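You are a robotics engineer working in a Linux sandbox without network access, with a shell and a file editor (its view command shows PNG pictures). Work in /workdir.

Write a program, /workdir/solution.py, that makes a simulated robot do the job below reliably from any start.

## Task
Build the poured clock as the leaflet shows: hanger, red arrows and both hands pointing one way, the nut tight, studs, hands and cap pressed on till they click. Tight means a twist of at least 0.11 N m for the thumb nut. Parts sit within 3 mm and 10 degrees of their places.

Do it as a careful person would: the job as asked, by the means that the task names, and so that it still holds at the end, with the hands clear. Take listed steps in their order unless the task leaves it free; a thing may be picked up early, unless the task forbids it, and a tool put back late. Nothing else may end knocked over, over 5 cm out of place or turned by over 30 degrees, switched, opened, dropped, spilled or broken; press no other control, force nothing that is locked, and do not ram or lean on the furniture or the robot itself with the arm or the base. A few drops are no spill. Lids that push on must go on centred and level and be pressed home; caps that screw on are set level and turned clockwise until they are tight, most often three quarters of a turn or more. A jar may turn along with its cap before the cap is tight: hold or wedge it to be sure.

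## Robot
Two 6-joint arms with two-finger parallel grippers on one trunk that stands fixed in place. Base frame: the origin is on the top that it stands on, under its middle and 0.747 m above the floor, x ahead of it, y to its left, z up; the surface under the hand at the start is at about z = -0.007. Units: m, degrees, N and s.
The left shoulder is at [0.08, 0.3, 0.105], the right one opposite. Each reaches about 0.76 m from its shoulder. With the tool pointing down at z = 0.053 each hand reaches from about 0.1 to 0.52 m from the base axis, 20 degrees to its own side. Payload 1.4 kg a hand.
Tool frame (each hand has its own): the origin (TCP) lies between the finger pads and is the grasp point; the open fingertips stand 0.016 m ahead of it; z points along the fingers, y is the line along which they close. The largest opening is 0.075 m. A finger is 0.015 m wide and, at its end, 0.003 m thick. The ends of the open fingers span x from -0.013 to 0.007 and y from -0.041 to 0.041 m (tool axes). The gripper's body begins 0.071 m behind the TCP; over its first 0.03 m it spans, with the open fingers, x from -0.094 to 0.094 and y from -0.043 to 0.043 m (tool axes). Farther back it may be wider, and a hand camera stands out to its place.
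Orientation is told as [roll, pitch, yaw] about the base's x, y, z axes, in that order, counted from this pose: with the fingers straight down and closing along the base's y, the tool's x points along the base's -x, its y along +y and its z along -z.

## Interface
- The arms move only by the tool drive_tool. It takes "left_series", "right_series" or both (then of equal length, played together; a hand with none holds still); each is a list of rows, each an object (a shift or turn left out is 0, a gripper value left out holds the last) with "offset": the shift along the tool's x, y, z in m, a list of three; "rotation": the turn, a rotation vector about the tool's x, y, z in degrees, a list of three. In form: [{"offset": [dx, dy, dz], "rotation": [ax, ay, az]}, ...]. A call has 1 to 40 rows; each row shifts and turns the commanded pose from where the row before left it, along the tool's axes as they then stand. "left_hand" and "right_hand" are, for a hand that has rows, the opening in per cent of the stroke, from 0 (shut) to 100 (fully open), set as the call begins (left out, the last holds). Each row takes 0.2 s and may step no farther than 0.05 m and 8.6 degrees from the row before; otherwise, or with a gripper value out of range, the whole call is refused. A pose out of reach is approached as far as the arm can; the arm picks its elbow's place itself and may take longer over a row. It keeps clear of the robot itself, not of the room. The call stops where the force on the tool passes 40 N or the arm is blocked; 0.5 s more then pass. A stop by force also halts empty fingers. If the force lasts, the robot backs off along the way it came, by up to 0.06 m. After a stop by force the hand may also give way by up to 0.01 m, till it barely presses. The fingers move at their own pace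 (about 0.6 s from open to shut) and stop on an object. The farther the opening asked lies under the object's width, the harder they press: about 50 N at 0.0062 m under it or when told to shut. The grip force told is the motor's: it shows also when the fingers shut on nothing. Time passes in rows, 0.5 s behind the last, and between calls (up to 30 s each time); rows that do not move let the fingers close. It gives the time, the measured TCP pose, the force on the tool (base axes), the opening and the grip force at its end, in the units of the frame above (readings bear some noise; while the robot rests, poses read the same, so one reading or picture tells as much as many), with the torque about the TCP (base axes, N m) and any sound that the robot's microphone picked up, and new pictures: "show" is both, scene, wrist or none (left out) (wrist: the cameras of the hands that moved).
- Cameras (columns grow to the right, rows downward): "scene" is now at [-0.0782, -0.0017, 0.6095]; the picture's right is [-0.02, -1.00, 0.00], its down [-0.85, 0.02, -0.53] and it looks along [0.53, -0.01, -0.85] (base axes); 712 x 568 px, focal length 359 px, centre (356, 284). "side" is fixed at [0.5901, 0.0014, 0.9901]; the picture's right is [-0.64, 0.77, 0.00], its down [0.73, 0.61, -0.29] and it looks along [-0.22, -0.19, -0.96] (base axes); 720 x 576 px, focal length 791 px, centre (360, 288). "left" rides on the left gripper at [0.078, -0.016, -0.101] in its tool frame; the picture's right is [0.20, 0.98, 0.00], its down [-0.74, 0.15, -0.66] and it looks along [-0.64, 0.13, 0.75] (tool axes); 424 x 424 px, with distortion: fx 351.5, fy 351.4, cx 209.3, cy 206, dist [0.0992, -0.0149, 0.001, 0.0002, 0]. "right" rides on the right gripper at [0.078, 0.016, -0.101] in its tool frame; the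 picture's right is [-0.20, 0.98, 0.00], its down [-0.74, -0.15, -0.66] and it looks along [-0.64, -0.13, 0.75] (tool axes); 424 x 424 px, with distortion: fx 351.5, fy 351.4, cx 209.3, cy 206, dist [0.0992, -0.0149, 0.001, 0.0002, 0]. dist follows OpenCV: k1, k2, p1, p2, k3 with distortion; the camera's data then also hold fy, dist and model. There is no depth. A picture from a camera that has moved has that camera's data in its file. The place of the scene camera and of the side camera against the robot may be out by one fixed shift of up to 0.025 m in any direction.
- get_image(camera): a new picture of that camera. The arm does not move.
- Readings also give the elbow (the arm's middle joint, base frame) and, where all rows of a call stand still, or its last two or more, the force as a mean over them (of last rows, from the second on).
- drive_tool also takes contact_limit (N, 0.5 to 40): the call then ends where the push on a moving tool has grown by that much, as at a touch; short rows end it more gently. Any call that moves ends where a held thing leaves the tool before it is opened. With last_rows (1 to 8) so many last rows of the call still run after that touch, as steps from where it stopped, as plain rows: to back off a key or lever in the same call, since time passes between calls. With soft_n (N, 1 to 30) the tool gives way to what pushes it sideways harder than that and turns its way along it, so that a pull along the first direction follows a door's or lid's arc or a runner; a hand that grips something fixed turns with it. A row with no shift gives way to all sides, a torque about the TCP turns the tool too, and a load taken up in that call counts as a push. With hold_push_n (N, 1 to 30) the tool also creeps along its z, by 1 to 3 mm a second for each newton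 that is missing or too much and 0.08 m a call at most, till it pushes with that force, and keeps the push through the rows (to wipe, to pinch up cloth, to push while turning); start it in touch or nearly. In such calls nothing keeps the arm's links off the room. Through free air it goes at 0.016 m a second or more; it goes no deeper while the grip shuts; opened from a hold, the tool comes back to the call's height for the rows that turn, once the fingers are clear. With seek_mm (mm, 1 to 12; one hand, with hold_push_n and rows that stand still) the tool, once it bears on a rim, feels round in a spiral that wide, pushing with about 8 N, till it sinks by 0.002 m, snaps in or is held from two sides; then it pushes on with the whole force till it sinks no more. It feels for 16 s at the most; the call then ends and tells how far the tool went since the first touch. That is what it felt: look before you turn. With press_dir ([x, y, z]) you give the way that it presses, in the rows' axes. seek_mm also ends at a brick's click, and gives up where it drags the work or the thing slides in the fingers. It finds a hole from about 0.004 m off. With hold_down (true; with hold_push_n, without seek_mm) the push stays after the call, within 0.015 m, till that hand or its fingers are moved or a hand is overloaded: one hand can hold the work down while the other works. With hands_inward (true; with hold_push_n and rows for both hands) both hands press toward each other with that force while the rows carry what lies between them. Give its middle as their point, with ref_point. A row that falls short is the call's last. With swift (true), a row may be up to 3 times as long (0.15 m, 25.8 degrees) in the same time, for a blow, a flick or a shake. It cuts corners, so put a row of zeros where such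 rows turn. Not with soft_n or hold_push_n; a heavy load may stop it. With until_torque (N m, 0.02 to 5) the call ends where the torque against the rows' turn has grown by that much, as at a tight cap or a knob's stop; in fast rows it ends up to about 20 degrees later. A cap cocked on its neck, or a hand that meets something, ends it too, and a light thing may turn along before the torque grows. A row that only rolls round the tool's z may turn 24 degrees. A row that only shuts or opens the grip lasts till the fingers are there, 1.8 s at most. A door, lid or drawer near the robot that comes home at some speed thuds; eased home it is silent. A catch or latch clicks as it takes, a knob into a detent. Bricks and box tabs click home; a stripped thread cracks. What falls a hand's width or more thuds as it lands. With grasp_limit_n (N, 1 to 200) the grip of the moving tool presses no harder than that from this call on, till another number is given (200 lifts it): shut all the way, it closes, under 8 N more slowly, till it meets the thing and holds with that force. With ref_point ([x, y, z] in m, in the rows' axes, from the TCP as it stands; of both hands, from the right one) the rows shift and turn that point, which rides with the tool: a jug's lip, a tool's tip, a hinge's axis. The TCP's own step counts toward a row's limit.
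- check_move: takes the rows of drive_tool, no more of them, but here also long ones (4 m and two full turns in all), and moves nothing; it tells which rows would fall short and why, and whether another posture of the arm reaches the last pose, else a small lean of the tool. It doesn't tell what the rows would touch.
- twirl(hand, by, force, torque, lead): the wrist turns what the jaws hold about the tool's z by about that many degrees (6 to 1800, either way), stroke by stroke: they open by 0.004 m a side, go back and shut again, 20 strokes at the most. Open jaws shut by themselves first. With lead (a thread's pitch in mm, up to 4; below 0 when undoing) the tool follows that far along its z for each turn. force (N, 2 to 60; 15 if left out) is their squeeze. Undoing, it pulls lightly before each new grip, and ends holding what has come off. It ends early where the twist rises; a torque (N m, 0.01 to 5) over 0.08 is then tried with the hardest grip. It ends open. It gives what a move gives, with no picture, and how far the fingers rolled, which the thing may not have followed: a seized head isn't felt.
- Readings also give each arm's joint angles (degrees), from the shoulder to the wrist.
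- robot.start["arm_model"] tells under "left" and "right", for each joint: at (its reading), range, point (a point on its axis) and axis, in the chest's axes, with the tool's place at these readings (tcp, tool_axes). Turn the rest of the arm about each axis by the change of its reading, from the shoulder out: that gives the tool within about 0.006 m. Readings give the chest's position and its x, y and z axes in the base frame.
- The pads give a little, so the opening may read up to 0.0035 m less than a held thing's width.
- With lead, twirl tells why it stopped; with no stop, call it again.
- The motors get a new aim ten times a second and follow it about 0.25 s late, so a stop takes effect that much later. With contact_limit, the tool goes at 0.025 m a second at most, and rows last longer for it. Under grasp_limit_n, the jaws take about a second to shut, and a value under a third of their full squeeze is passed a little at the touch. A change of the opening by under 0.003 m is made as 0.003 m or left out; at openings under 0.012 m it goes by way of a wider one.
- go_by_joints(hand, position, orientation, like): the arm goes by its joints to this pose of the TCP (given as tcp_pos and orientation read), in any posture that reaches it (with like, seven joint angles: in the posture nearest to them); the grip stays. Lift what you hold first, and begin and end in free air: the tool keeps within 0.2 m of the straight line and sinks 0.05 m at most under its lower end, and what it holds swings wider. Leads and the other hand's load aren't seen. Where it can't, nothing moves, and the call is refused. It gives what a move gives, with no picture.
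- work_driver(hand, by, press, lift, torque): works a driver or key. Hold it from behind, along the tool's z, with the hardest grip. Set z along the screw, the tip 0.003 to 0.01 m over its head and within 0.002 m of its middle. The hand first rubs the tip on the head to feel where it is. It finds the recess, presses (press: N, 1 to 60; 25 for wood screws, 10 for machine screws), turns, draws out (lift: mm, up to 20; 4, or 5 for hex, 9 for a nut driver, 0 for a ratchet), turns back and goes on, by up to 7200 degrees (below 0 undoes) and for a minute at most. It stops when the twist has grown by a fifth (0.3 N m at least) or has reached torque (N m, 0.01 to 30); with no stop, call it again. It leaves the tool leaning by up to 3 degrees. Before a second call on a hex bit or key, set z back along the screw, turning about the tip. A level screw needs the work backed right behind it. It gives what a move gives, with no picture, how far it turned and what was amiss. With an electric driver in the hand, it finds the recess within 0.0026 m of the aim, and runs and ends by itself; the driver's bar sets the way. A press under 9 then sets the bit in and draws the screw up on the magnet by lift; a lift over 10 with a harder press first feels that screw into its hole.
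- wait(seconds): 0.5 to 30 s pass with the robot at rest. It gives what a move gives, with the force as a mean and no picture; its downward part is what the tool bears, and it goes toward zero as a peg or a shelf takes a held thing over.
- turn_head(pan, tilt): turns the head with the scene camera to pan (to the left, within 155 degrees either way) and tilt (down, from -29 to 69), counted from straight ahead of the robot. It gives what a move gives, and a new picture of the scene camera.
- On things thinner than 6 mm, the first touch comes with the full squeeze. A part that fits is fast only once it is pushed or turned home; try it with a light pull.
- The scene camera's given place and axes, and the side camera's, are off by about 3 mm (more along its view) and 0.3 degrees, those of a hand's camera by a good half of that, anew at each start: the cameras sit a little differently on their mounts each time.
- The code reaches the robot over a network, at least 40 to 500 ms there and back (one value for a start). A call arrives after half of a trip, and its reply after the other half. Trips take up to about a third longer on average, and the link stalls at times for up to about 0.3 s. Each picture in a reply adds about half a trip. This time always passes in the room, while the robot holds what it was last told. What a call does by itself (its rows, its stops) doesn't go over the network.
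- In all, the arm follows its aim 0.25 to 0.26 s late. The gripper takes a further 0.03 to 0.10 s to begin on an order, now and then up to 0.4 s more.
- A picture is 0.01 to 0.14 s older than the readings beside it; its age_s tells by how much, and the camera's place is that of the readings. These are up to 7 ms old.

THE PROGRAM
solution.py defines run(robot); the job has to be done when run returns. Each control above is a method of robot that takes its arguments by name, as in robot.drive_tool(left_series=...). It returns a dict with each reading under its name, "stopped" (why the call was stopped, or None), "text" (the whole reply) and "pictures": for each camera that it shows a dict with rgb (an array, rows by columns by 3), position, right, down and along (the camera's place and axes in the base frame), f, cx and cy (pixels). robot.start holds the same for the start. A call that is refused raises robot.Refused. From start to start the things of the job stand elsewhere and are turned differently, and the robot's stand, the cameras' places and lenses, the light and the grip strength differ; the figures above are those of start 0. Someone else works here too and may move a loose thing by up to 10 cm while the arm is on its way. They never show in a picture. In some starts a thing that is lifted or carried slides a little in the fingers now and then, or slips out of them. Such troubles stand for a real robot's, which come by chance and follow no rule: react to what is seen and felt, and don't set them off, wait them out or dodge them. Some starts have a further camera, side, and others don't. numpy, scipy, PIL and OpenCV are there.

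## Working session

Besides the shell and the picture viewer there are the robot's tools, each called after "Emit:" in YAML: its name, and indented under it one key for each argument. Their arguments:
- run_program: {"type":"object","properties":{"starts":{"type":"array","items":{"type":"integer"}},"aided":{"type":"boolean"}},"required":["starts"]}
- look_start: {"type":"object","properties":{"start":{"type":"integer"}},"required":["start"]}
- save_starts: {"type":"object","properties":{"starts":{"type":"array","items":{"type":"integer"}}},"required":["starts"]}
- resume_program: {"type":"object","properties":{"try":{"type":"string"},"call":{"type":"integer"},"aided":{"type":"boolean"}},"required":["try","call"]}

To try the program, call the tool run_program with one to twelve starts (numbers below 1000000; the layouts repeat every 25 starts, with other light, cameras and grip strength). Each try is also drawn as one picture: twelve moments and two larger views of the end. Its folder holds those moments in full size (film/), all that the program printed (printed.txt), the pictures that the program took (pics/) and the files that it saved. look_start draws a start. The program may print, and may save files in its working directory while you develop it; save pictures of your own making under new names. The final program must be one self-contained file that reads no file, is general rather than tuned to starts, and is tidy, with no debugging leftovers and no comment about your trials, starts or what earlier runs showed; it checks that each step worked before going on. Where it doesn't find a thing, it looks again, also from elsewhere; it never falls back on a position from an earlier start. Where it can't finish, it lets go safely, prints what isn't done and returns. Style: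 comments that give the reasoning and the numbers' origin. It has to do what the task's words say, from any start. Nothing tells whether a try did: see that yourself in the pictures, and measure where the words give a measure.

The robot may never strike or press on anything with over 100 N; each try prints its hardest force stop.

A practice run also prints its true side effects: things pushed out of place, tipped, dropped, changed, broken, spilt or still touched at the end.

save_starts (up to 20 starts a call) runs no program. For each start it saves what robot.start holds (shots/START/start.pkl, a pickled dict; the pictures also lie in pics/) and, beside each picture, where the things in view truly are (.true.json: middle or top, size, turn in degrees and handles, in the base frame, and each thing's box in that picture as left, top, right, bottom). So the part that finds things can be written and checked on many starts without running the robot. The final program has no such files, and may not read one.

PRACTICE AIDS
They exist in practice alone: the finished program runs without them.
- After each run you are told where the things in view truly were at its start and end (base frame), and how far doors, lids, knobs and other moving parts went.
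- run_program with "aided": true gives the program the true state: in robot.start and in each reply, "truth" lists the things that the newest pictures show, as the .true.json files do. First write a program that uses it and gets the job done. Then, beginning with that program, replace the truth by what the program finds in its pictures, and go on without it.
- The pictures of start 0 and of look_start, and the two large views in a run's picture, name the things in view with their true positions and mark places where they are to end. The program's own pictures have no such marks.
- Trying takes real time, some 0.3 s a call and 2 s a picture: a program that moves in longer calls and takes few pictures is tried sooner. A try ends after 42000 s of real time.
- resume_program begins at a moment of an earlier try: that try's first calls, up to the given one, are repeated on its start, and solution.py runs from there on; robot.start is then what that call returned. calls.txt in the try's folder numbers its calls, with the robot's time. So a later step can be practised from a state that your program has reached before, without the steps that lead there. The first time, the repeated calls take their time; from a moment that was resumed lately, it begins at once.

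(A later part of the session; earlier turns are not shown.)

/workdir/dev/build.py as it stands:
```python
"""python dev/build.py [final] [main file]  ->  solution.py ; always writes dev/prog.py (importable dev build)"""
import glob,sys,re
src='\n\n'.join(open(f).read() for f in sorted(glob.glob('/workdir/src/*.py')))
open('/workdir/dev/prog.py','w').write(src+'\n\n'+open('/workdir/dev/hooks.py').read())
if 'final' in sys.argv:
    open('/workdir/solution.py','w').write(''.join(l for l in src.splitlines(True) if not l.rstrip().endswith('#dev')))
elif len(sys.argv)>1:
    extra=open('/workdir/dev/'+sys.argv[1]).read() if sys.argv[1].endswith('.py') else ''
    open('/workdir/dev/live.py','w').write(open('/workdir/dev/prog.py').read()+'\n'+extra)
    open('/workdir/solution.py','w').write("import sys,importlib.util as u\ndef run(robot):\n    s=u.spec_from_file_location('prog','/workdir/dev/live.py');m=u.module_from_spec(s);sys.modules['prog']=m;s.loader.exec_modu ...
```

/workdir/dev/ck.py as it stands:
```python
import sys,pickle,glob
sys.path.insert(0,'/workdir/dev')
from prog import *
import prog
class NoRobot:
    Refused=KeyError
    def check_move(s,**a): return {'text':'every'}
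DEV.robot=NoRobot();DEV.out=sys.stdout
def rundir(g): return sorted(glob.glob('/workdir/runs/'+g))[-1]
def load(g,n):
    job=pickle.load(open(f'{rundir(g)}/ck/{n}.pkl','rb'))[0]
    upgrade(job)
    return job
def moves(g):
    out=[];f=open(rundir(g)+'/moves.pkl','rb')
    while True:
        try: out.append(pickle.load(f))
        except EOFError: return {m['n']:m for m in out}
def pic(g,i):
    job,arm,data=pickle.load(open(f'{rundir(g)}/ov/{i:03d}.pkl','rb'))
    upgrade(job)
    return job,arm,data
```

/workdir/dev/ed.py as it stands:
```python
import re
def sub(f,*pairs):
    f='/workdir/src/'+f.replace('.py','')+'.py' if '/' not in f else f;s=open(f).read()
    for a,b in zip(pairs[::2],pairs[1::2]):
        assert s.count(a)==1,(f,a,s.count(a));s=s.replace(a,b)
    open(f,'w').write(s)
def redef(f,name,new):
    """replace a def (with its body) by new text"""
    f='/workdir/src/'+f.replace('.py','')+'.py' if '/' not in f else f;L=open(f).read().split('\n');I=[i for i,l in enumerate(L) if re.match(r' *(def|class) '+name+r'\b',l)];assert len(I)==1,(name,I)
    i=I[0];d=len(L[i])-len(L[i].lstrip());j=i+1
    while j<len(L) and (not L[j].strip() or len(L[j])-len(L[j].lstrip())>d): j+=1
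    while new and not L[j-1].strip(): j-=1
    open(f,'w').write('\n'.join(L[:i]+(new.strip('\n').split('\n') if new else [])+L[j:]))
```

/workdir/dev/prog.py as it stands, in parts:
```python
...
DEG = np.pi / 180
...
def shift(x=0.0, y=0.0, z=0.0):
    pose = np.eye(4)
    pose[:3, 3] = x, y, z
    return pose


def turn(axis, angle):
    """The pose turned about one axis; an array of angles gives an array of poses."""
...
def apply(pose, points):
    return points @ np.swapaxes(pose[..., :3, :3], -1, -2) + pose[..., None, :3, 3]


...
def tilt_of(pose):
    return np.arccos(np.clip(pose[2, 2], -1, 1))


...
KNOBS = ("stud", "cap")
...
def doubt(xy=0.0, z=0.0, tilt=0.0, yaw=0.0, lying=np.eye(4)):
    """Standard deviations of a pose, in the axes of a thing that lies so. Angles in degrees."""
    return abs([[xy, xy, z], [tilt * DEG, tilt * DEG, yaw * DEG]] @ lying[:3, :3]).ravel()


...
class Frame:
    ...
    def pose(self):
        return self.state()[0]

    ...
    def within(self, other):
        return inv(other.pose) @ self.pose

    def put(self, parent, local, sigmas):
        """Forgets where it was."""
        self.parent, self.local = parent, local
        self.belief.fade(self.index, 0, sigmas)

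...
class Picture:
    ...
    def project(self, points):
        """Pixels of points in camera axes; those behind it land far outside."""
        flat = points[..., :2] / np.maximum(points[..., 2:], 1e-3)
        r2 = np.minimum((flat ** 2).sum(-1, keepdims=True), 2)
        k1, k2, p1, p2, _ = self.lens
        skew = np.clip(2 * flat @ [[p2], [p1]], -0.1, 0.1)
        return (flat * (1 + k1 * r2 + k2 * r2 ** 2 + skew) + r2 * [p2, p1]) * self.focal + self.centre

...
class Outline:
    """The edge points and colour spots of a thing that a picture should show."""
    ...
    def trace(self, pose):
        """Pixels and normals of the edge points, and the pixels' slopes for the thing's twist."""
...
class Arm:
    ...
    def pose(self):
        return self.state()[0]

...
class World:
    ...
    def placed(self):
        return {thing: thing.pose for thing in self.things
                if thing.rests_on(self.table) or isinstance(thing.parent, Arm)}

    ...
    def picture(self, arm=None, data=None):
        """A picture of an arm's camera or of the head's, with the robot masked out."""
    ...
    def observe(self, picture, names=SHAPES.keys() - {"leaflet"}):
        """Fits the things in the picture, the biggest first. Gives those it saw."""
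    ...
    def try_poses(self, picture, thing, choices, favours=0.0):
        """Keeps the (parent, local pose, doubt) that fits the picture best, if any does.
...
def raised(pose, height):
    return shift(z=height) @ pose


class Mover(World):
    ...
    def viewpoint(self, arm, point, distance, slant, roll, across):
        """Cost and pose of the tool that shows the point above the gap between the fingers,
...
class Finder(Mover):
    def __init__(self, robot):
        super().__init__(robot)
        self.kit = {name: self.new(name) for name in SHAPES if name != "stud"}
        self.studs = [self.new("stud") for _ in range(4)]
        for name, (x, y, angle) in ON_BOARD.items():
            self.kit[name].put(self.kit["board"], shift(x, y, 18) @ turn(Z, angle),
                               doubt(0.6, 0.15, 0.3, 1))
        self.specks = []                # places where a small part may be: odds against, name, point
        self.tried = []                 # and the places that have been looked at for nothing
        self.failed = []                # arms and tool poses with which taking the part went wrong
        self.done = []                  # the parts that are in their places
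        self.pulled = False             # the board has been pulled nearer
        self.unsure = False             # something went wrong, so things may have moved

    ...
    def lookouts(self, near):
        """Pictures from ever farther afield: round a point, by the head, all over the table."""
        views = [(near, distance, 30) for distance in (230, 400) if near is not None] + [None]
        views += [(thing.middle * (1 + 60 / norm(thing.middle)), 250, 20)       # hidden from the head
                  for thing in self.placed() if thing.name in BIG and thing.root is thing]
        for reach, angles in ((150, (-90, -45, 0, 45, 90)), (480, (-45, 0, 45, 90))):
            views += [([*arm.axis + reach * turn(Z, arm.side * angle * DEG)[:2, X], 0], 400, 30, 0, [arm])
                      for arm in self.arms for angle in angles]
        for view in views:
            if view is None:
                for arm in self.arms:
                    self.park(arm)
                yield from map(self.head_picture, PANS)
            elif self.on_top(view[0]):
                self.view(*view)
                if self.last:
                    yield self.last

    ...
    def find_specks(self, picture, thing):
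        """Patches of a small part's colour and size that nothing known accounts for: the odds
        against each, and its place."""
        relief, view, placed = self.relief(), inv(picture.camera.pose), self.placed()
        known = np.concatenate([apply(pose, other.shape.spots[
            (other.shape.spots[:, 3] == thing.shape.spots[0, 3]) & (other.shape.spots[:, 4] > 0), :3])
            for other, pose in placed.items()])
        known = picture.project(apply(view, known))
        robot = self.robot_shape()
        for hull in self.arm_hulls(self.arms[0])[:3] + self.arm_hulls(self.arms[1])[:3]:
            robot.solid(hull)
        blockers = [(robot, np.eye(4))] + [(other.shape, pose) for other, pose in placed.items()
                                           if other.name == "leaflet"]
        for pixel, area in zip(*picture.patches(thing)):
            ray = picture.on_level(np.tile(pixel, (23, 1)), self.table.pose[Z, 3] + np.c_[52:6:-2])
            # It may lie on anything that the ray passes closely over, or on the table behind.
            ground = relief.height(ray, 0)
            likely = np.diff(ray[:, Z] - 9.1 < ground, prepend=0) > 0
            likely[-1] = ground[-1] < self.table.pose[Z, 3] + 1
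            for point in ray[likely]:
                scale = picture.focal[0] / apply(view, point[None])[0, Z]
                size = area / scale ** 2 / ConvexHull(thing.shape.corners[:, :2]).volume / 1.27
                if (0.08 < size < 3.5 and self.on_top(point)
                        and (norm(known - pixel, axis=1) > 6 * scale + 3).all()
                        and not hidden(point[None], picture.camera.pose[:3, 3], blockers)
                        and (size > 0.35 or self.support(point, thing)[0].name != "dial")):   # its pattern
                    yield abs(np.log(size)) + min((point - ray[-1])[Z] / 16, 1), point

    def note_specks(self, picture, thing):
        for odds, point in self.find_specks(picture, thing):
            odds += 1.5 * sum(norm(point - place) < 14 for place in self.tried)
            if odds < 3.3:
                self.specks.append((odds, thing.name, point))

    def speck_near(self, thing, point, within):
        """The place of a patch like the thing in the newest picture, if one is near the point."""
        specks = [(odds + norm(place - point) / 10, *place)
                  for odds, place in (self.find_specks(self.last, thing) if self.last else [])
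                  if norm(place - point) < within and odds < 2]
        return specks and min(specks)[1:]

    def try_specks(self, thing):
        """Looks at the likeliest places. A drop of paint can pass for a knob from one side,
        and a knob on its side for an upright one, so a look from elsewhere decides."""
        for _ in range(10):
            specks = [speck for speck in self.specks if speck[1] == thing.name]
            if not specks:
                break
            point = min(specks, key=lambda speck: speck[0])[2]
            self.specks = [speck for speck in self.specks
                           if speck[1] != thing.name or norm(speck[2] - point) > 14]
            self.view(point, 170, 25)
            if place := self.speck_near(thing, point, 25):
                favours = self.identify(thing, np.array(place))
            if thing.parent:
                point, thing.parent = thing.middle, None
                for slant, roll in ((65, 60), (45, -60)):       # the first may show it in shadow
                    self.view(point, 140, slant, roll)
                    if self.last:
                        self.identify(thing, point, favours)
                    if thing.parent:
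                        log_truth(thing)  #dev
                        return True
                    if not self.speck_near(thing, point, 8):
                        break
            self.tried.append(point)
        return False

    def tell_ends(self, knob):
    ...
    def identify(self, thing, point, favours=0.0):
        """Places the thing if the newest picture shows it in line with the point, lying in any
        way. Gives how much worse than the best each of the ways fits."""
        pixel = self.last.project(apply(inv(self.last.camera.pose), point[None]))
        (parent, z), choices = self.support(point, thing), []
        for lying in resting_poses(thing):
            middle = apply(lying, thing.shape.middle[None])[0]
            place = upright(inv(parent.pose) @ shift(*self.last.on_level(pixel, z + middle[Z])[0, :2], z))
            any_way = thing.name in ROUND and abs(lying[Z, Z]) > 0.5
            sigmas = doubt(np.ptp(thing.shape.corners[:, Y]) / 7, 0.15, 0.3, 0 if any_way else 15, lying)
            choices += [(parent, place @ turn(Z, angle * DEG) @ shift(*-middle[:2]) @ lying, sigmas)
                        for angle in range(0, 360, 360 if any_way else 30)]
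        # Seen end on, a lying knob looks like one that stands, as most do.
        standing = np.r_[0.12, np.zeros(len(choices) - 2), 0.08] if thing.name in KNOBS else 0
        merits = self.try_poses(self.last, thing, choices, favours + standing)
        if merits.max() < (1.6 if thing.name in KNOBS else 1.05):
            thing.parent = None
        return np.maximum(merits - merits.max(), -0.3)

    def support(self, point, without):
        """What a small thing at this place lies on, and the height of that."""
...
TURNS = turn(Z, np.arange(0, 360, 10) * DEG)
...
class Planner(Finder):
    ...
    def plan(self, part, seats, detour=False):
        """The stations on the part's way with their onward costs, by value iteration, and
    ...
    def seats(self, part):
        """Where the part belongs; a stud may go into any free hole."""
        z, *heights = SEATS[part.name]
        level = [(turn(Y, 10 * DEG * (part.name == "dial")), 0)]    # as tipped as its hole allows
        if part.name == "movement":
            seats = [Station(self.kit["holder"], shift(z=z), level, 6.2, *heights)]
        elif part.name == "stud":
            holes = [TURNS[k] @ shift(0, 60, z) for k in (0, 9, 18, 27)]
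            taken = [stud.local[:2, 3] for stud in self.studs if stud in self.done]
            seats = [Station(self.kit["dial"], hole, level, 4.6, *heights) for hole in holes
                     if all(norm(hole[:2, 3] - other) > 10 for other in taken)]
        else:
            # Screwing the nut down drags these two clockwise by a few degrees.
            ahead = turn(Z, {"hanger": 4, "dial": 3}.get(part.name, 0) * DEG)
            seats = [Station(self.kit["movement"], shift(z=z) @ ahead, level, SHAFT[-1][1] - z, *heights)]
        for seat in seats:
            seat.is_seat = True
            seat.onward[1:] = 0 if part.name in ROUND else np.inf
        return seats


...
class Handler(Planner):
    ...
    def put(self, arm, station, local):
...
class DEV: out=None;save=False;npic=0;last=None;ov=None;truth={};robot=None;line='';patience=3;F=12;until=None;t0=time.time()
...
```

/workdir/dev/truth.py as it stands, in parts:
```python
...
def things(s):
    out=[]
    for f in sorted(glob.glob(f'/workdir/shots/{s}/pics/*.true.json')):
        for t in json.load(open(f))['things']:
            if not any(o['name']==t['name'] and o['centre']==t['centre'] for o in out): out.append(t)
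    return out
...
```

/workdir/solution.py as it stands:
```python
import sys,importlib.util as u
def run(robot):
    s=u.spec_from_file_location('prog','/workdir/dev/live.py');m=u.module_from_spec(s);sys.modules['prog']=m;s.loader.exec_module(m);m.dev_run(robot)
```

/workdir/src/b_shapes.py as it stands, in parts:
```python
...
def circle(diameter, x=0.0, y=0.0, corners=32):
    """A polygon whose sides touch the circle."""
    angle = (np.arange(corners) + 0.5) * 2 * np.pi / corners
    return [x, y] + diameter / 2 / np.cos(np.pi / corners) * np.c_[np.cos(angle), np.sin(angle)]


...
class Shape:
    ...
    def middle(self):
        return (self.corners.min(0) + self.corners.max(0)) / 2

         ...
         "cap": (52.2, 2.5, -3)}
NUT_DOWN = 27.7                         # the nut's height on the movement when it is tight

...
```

View /workdir/v/a.png

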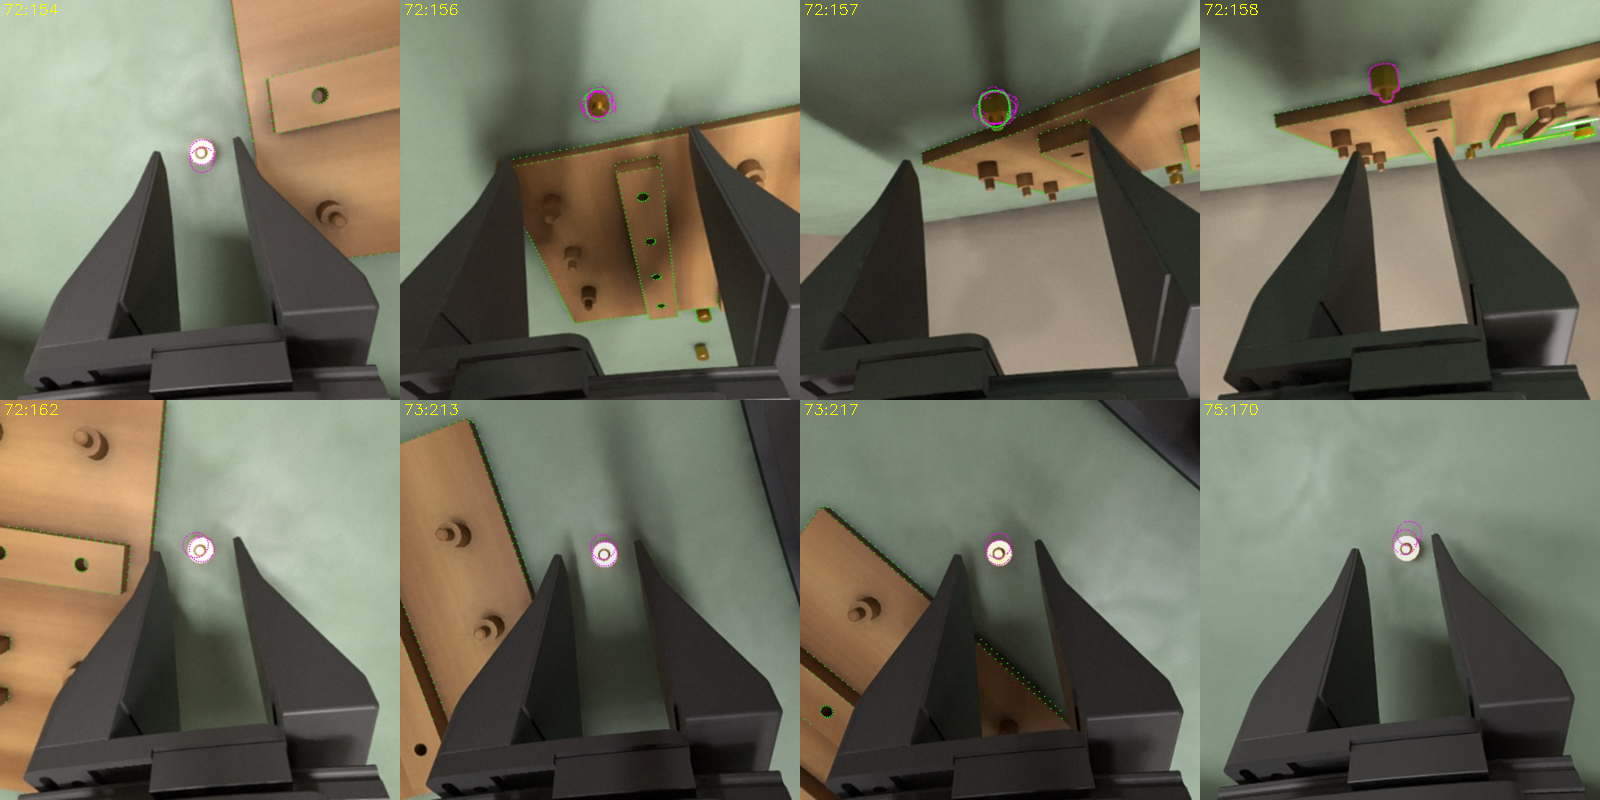

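```bash
cd /workdir/dev; ./E <<'X'
from ed import *
sub('h_search','''self.support(point, thing)[0].name != "dial")):''','''self.support(point, thing)[0] is not self.kit["dial"])):''')
X
python build.py; cat > /tmp/t.py <<'X'
from ck import *
ims=[]
for i in (170,171,172,173,176,177,179,169):
    job,arm,data=pic('080_start78',i)
    p=job.picture(arm,data);job.last=p
    s=job.things[15];s.parent=None;job.observe(p);DEV.line=''
    d=job.kit['dial'];h=(d.pose@TURNS[9]@shift(0,60,10))[:3,3]
    pl=job.speck_near(s,h,25)
    job.identify(s,np.array(pl) if pl else h);print(i,np.round(pl),s.parent and (apply(inv(d.pose),s.middle[None]),s.within(d)[:3,2]));DEV.line=''
    u=p.project(apply(inv(p.camera.pose),h[None]))[0].astype(int)
    im=cv2.resize(data['rgb'][u[1]-40:u[1]+40,u[0]-40:u[0]+40,::-1],None,fx=5,fy=5,interpolation=cv2.INTER_CUBIC)
    if s.parent:
        for q in Outline(p,s,job.placed()).trace(s.within(p.camera))[0]: cv2.circle(im,tuple(((q-u+40.5)*5).astype(int)),1,(0,255,0),-1)
    ims.append(im)
cv2.imwrite('/workdir/v/a.png',np.vstack([np.hstack(ims[:4]),np.hstack(ims[4:])]))
X
./E /tmp/t.py
```

```text
170 [ 270. -176.   47.] (array([[-61.21,  -0.05,  10.94]]), array([-0.33,  0.95, -0.  ]))
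171 [ 268. -178.   47.] (array([[-61.46,   3.4 ,  10.99]]), array([ 0.07, -1.  ,  0.  ]))
172 [ 273. -179.   47.] (array([[-63.88,   1.84,  10.96]]), array([ 0.86, -0.51,  0.  ]))
173 [ 270. -174.   47.] None
176 [ 271. -175.   47.] None
177 [ 269. -178.   47.] (array([[-61.61,   3.28,  10.99]]), array([ 0.07, -1.  ,  0.  ]))
179 [ 270. -174.   47.] None
169 [ 269. -173.   47.] (array([[-59.49,   1.78,  10.99]]), array([-0.87, -0.49,  0.  ]))
```

View /workdir/v/a.png

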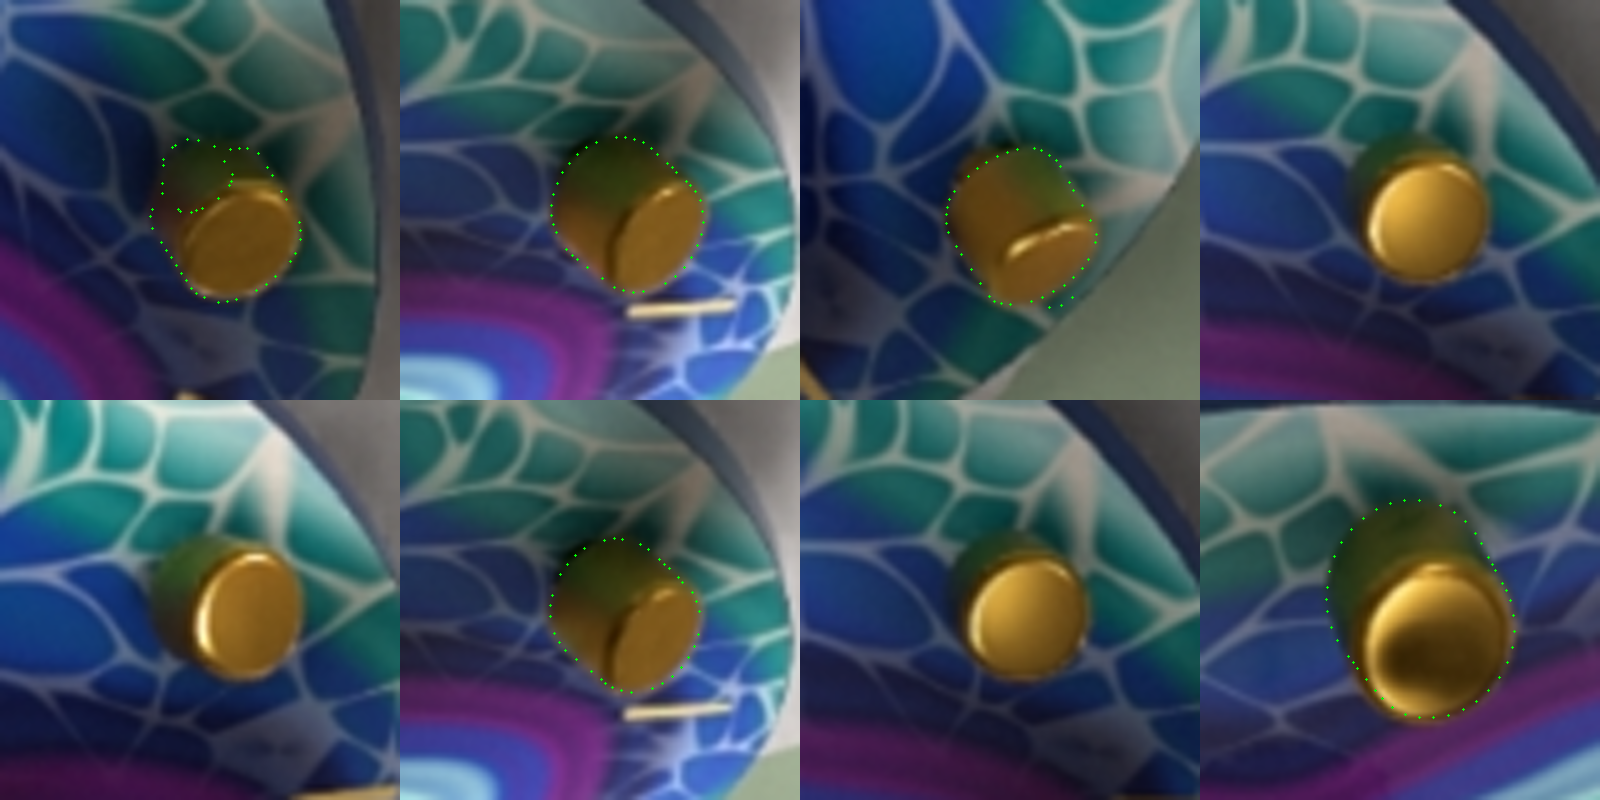

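```bash
cd /workdir/dev; cat > /tmp/t2.py <<'X'
from ck import *
for i in (170,171,172,173,176,177,179,169):
    job,arm,data=pic('080_start78',i)
    p=job.picture(arm,data);job.last=p
    s=job.things[15];s.parent=None;job.observe(p);DEV.line=''
    d=job.kit['dial']
    ch=[(d,TURNS[9]@shift(0,60,4)@turn(Z,a*DEG)@turn(Y,27*DEG),doubt(1,1,7)) for a in range(0,360,45)]
    m=job.try_poses(p,s,ch);l=s.within(d) if s.parent else np.eye(4)
    print(i,m,l[:3,3],l[:3,2],tilt_of(l)/DEG)
X
./E /tmp/t2.py
```

```text
170 [0.   2.61 2.61 2.58 0.   0.   0.   0.  ] [-57.52  -0.63   4.82] [-0.54  0.12  0.84] 33.32073645606864
   p1: stud!(40 0.62 0.9 m3.2) stud(40 0.90 0.9 m3.6)=2.61 stud(39 0.90 0.9 m2.4)=2.61 stud(38 0.87 0.9 m3.2)=2.58 stud!(36 0.61 0.9 m3.8) stud!(34 0.62 0.9 m4.7) stud!(34 0.59 1.0 m5.2) stud!(38 0.45 1.0 m4.1)
171 [2.6  2.69 2.73 2.65 2.6  0.   0.   0.  ] [-57.42  -0.18   5.24] [-0.56 -0.05  0.83] 34.302254133631635
   p2: stud(47 0.83 1.0 m6.0)=2.60 stud(38 0.95 1.0 m4.4)=2.69 stud(35 0.97 1.0 m3.1)=2.73 stud(38 0.92 0.9 m3.6)=2.65 stud(37 0.86 1.0 m5.1)=2.60 stud!(38 0.45 1.0 m3.7) stud!(41 0.39 0.9 m4.7) stud!(41 0.51 0.7 m2.8)
172 [2.4  2.77 2.61 2.5  2.51 2.38 0.   0.  ] [-57.9    0.5    3.67] [-0.5   0.03  0.86] 30.207601006998278
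   p3: stud(40 0.70 0.9 m2.8)=2.40 stud(38 0.92 0.9 m3.6)=2.77 stud(38 0.79 0.8 m2.4)=2.61 stud(39 0.74 0.8 m2.2)=2.50 stud(42 0.76 0.9 m2.7)=2.51 stud(34 0.71 0.9 m3.7)=2.38 stud!(36 0.67 0.9 m3.8) stud!(39 0.62 0.8 m3.8)
173 [0.   2.42 2.43 0.   0.   0.   0.   0.  ] [-57.87  -0.38   5.49] [-0.55  0.04  0.83] 33.76645428523722
   p4: stud!(36 0.61 0.9 m3.3) stud(38 0.82 0.8 m3.6)=2.42 stud(41 0.83 0.8 m2.8)=2.43 stud!(35 0.57 0.8 m2.3) stud!(40 0.55 0.8 m5.3) stud!(39 0.51 0.7 m3.5) stud!(41 0.54 0.7 m4.3) stud!(36 0.53 0.9 m3.6)
176 [0.   2.69 2.55 0.   0.   0.   0.   0.  ] [-57.52  -0.66   4.71] [-0.53  0.11  0.84] 32.59872734785569
   p5: stud!(37 0.46 0.8 m3.2) stud(38 0.92 0.7 m3.6)=2.69 stud(39 0.82 0.7 m2.7)=2.55 stud!(35 0.69 0.7 m3.2) stud!(35 0.46 0.8 m3.1) stud!(35 0.36 0.9 m4.4) stud!(39 0.51 0.8 m4.7) stud!(37 0.38 0.7 m4.3)
177 [0.   2.71 2.74 2.69 2.41 0.   0.   0.  ] [-57.44  -0.28   5.03] [-0.56 -0.03  0.83] 34.05466113601825
   p6: stud!(38 0.37 0.9 m3.2) stud(41 0.93 1.0 m4.2)=2.71 stud(39 0.95 1.0 m3.0)=2.74 stud(41 0.95 1.0 m3.4)=2.69 stud(34 0.71 1.0 m4.2)=2.41 stud!(37 0.57 0.9 m3.5) stud!(37 0.51 0.8 m3.6) stud!(41 0.39 1.0 m4.6)
179 [0.   2.37 2.37 2.25 0.   0.   0.   0.  ] [-57.71  -0.41   5.41] [-0.56  0.04  0.83] 34.10995615834072
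   p7: stud!(37 0.62 1.0 m3.5) stud(27 0.76 0.8 m2.4)=2.37 stud(36 0.81 0.9 m2.9)=2.37 stud(35 0.74 0.9 m4.8)=2.25 stud!(36 0.42 0.9 m5.2) stud!(40 0.33 0.8 m4.4) stud!(37 0.49 0.9 m4.7) stud!(35 0.43 0.8 m3.9)
169 [2.81 2.81 2.77 2.81 2.49 2.49 0.   2.66] [-59.92  -0.96   3.68] [-0.28  0.17  0.94] 19.09965208085223
```

```bash
cd /workdir/dev; ./E <<'X'
from ed import *
sub('b_shapes','''NUT_DOWN = 27.7 ''','''HOLES = turn(Z, np.arange(4) * np.pi / 2) @ shift(y=60)     # for the studs, in the dial
NUT_DOWN = 27.7 ''')
sub('i_planning','''            holes = [TURNS[k] @ shift(0, 60, z) for k in (0, 9, 18, 27)]
''','','''for hole in holes
''','''for hole in raised(HOLES, z)
''')
sub('h_search','''        # Seen end on, a lying knob looks like one that stands, as most do.
        standing = np.r_[0.12, np.zeros(len(choices) - 2), 0.08] if thing.name in KNOBS else 0
        merits = self.try_poses(self.last, thing, choices, favours + standing)
''','''        for hole in HOLES if thing.name == "stud" and parent is self.kit["dial"] else []:
            if norm((parent.pose @ hole)[:2, 3] - point[:2]) < 9:       # or cocked, with its pin in a hole
                choices += [(parent, hole @ way @ shift(-2.4, 0, 4.3) @ turn(Y, 32 * DEG), doubt(1, 1, 7))
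                            for way in turn(Z, np.arange(0, 360, 45) * DEG)]
        favours = np.resize(favours, len(choices))
        if thing.name in KNOBS:         # seen end on, a lying one looks like one that stands, as most do
            favours += [np.interp(local[Z, Z], (-1, -0.9, 0.9, 1), (0.08, 0, 0, 0.12)) for _, local, _ in choices]
        merits = self.try_poses(self.last, thing, choices, favours)
''',
'''            if place := self.speck_near(thing, point, 25):
                favours = self.identify(thing, np.array(place))
''','''            if place := self.speck_near(thing, point, 25):
                favours = self.identify(thing, np.array(place))
            elif self.last:             # someone may have moved it in the meantime
                self.note_specks(self.last, thing)
''',
'''        for view in views:
''','''        views += [([*other.axis + (75, 0), 0], 400, 40, 0, [arm])       # right before the other's foot
                  for arm, other in itertools.permutations(self.arms)]
        for view in views:
''')
X
python build.py; ./E /tmp/t.py; ./E <<'X'
from ck import *
job,arm,data=pic('080_start69',34);p=job.picture(arm,data)
print([(round(o,1),q.round()) for o,q in job.find_specks(p,job.kit['cap'])])
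job=load('080_start69',662);cap=job.kit['cap']
for xy in ((114,296),(110,280),(110,320),(120,300),(130,300)):
    cap.put(job.table,shift(*xy),doubt(1))
    st,c,a,g=job.plan(cap,job.seats(cap))
    print(xy,[[round(job.viewpoint(a,cap.middle,d,25,0,(0,0,0))[0],1) for d in (140,170,200,240,320)] for a in job.arms])
for arm,other in itertools.permutations(job.arms):
    print([job.viewpoint(arm,[*other.axis+(75,0),0],d,40,0,(0,0,0))[0] for d in (400,350,300,240)])
X
```

```text
170 [ 270. -176.   47.] (array([[-61.22,  -0.07,  10.71]]), array([-0.56,  0.19,  0.81]))
171 [ 268. -178.   47.] (array([[-61.46,   3.4 ,  10.99]]), array([ 0.07, -1.  ,  0.  ]))
172 [ 273. -179.   47.] (array([[-60.88,   0.11,  10.71]]), array([-0.53,  0.03,  0.85]))
173 [ 270. -174.   47.] (array([[-60.96,   0.25,  10.32]]), array([-0.57,  0.08,  0.82]))
176 [ 271. -175.   47.] (array([[-61.09,   0.21,  10.55]]), array([-0.57,  0.  ,  0.82]))
177 [ 269. -178.   47.] (array([[-61.03,  -0.03,  10.48]]), array([-0.58, -0.01,  0.81]))
179 [ 270. -174.   47.] (array([[-60.72,  -0.06,  10.2 ]]), array([-0.57,  0.28,  0.77]))
169 [ 269. -173.   47.] (array([[-59.49,   1.78,  10.99]]), array([-0.87, -0.49,  0.  ]))
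[]
plan cap left lean 40 way 0 tip 0 cost inf pick inf 7 stations
(114, 296) [[np.float64(inf), np.float64(4.3), np.float64(3.2), inf, inf], [np.float64(inf), np.float64(inf), np.float64(4.4), np.float64(2.9), np.float64(1.0)]]
plan cap left lean 40 way 0 tip 0 cost inf pick inf 7 stations
(110, 280) [[np.float64(inf), np.float64(4.0), np.float64(3.2), inf, inf], [np.float64(inf), np.float64(inf), np.float64(4.3), np.float64(2.7), np.float64(1.0)]]
plan cap left lean 40 way 0 tip 0 cost inf pick inf 7 stations
(110, 320) [[np.float64(inf), np.float64(2.9), np.float64(3.3), inf, inf], [np.float64(inf), np.float64(inf), np.float64(inf), np.float64(3.3), np.float64(1.3)]]
plan cap left lean 40 way 0 tip 0 cost inf pick inf 7 stations
(120, 300) [[np.float64(inf), np.float64(2.7), np.float64(2.6), inf, inf], [np.float64(inf), np.float64(inf), np.float64(3.6), np.float64(2.9), np.float64(1.0)]]Traceback (most recent call last):
  File "<stdin>", line 7, in <module>
  File "/workdir/dev/prog.py", line 2034, in plan
    self.make_way_for(arm)
    ~~~~~~~~~~~~~~~~~^^^^^
  File "/workdir/dev/prog.py", line 1486, in make_way_for
    self.park(self.arms[arm.side > 0])
    ~~~~~~~~~^^^^^^^^^^^^^^^^^^^^^^^^^
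  File "/workdir/dev/prog.py", line 1482, in park
    arm.drive(self.route(arm, PARKED, arm.opening)[0])
    ~~~~~~~~~^^^^^^^^^^^^^^^^^^^^^^^^^^^^^^^^^^^^^^^^^
  File "/workdir/dev/prog.py", line 1054, in drive
    reply = self.robot.drive_tool(**self.series(steps), **options)
            ^^^^^^^^^^^^^^^^^^^^^
AttributeError: 'NoRobot' object has no attribute 'drive_tool'
```

```bash
cd /workdir/dev; ./E <<'X'
from ed import *
sub('h_search','''        views += [([*other.axis + (75, 0), 0], 400, 40, 0, [arm])       # right before the other's foot
                  for arm, other in itertools.permutations(self.arms)]
''','','''            self.view(point, 170, 25)
''','''            self.tried.append(point)
            self.view(point, 170, 25)
''','''                        break
            self.tried.append(point)
''','''                        break
''','''# and the places that have been looked at for nothing''','''# and the places that have been looked at''')
X
cd ../runs; grep -B14 -A12 "TROUBLE a pose" 080_start68/log.txt | cut -c1-180; echo; grep -B60 "TROUBLE the stud does not" 080_start76/log.txt | grep -v "^  c" | cut -c1-120 | tail -32
```

```text
   p46:  hold(234 0.98 0.8 m1.7) move(159 0.88 0.3 m1.1) move(159 0.91 0.3 m0.9) hang(72 0.71 0.4 m0.6) hang(72 0.74 0.4 m0.4) dial!(60 0.62 0.1 m2.9) dial!(60 0.62 0.1 m1.4)
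   miss [-1.89  4.56  0.94]
  c138 r 2r at [443.1  95.7  77.6] lag [-0.9  1.3  2.7] F [1. 0. 0.] op 20.9   
   p47:  hold(243 0.94 0.8 m1.2) move(155 0.82 0.3 m0.8) move(155 0.85 0.4 m0.7) hang(70 0.74 0.4 m0.4) hang(72 0.74 0.4 m0.3) dial!(73 0.70 0.1 m2.6) dial!(74 0.74 0.1 m1.3)
   miss [0.27 1.21 6.81]
  c140 r 2r at [443.8  95.1  77. ] lag [-0.7  1.4  4.9] F [0. 0. 0.] op 20.9   
   p48:  hold(235 0.97 0.8 m0.9) move(158 0.83 0.3 m0.6) move(158 0.87 0.3 m0.6) dial!(74 0.46 0.1 m2.4) dial!(72 0.65 0.1 m1.4) hang(71 0.77 0.3 m0.2) hang(72 0.75 0.3 m0.3)
   miss [0.37 0.78 6.96]
  c142 r 2r at [444.6  95.6  83.4] lag [-1.2  1.   1.2] F [-2. -2. -1.] op 20.9   
   p49:  hold(227 0.96 0.8 m0.7) move(158 0.85 0.3 m0.7) move(158 0.87 0.3 m0.6) hang(73 0.78 0.3 m0.3) hang(73 0.78 0.3 m0.2) dial!(62 0.65 0.1 m2.9) dial!(59 0.66 0.1 m1.4)
   miss [-0.06  0.02  0.51]
  c144 r 5r at [445.7  96.7  82.5] lag [-1.3  0.8 -2.9] F [1. 1. 0.] op 20.9   
   p50:  hold(233 0.89 0.8 m1.6) move(154 0.84 0.4 m0.9) move(154 0.88 0.4 m0.8) hang(73 0.84 0.2 m0.3) hang(72 0.67 0.3 m0.6) dial!(67 0.67 0.2 m3.1) dial!(67 0.70 0.1 m1.4)
   off [ 0.14  0.83 41.07]
TROUBLE a pose is out of the right arm's reach
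== trouble call 145 real 241s cpu 21s
  c146 r 12r at [419.3  72.7 148. ] lag [-0.1 -1.4  1. ] F [ 1.  1. -0.] op 20.9   
  c148 r 16r at [ 261.3 -302.5  375.3] lag [ 1.3 -2.4 -0.7] F [0. 1. 1.] op 20.9   
  c150 l 12r at [371.5 105.5 139.8] lag [ 0.7 -1.6 -0.6] F [-1.  1. -0.] op 75.1 {'left_hand': 100.0}  
   p51:  hold(387 0.93 0.9 m5.6) move(144 0.92 0.9 m0.9)
plan hanger right lean 44 way 0 tip 0 cost 4.5 pick 1.1 2 stations
  c153 l 10r at [266.  302.6 388.8] lag [-3.5 -0.7 -0.5] F [-0. -2. -2.] op 75.1   
  c155 r 18r at [444.8  95.8  97.1] lag [-1.5  0.5 -0.3] F [-2. -1. -2.] op 20.9   
   p52:  hold!(196 0.54 1.0 m2.2) hold(200 0.94 1.0 m2.0)* dial(147 0.87 0.2 m0.9) dial(147 0.86 0.2 m0.8) move(142 0.90 0.8 m1.6) hang(73 0.75 0.0 m0.4) hang(69 0.75 0.0 m0.4) puc
  c157 r 3r at [439.   87.8  79.1] lag [ 0.2 -0.3  4.8] F [2. 2. 1.] op 20.9   
   p53:  hold(242 0.82 0.9 m1.8) hold(242 0.90 0.9 m0.8) move(150 0.91 0.8 m1.6) dial(126 0.82 0.1 m2.2) dial(124 0.80 0.1 m1.9) hang(73 0.78 0.0 m0.4) hang(71 0.85 0.0 m0.3) puck(
   miss [ 1.36 -1.06  3.25]

   off ledge 1.4
   p238:  hold(98 0.83 0.5 m1.3) hold(102 0.88 0.6 m1.0) puck(77 0.94 0.2 m0.2) puck(76 0.92 0.2 m0.6) move(68 0.79 0.5 
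   off [0.83 1.98 5.35]
   off ~
   p239:  hold(100 0.84 0.7 m1.5) puck(80 0.93 0.1 m1.2) puck(78 0.91 0.1 m0.9) move(67 0.82 0.5 m1.4) move(67 0.81 0.5 
   off [0.45 0.85 5.24]
   off ledge -0.8
   p240:  dial(104 0.91 0.0 m0.7) dial(101 0.86 -0.0 m1.8) hold(90 0.88 0.7 m1.6) puck(85 0.94 0.0 m0.5) puck(82 0.96 0.
   off [-2.28  1.24  4.65]
   off ~
   p241:  dial(104 0.93 -0.0 m1.8) dial(100 0.85 0.0 m2.2) hold(86 0.84 0.7 m1.4) puck(81 0.95 0.0 m1.4) puck(82 0.93 0.
   off [-2.24 -0.38  4.46]
   off ledge -0.1
   p242:  hold(121 0.85 0.4 m2.2) hold(116 0.75 0.6 m0.8) puck(61 0.79 0.6 m1.5) puck(63 0.76 0.6 m1.2) move(61 0.82 0.5
   off [0.43 0.91 3.86]
   off ~
   p243:  hold(119 0.83 0.7 m1.8) puck(65 0.88 0.6 m1.6) move(61 0.84 0.5 m2.0) move(61 0.85 0.5 m1.1) dial!(49 0.76 0.1
   off [-1.93 -2.72  3.63]
   off ~
   p244:  hold(117 0.76 0.5 m1.2) hold(111 0.84 0.6 m1.6)* puck(68 0.82 0.6 m1.9) move(61 0.79 0.5 m2.7) move(62 0.74 0.
   off [-0.95 -1.65  3.76]
   off ledge 0.6
   p245:  hold(116 0.83 0.5 m1.6) hold(117 0.79 0.6 m0.8) puck(60 0.78 0.5 m2.1) puck(62 0.79 0.5 m1.9) move(57 0.74 0.5
   off [1.03 0.15 3.84]
   off ~
   p246:  hold(111 0.80 0.6 m2.8) hold(113 0.79 0.5 m1.2) puck(65 0.89 0.6 m1.1) move(53 0.70 0.5 m1.2) move(54 0.72 0.5
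   off [-5.59  0.69  3.58]
   off ~
   p247:  hold(113 0.75 0.7 m2.3) hold(114 0.76 0.7 m0.6) puck(64 0.84 0.6 m1.2) move(57 0.86 0.5 m0.9) dial!(50 0.66 0.
   off [-5.23  0.34  3.6 ]
   off ledge 0.8
TROUBLE the stud does not go into its place
```

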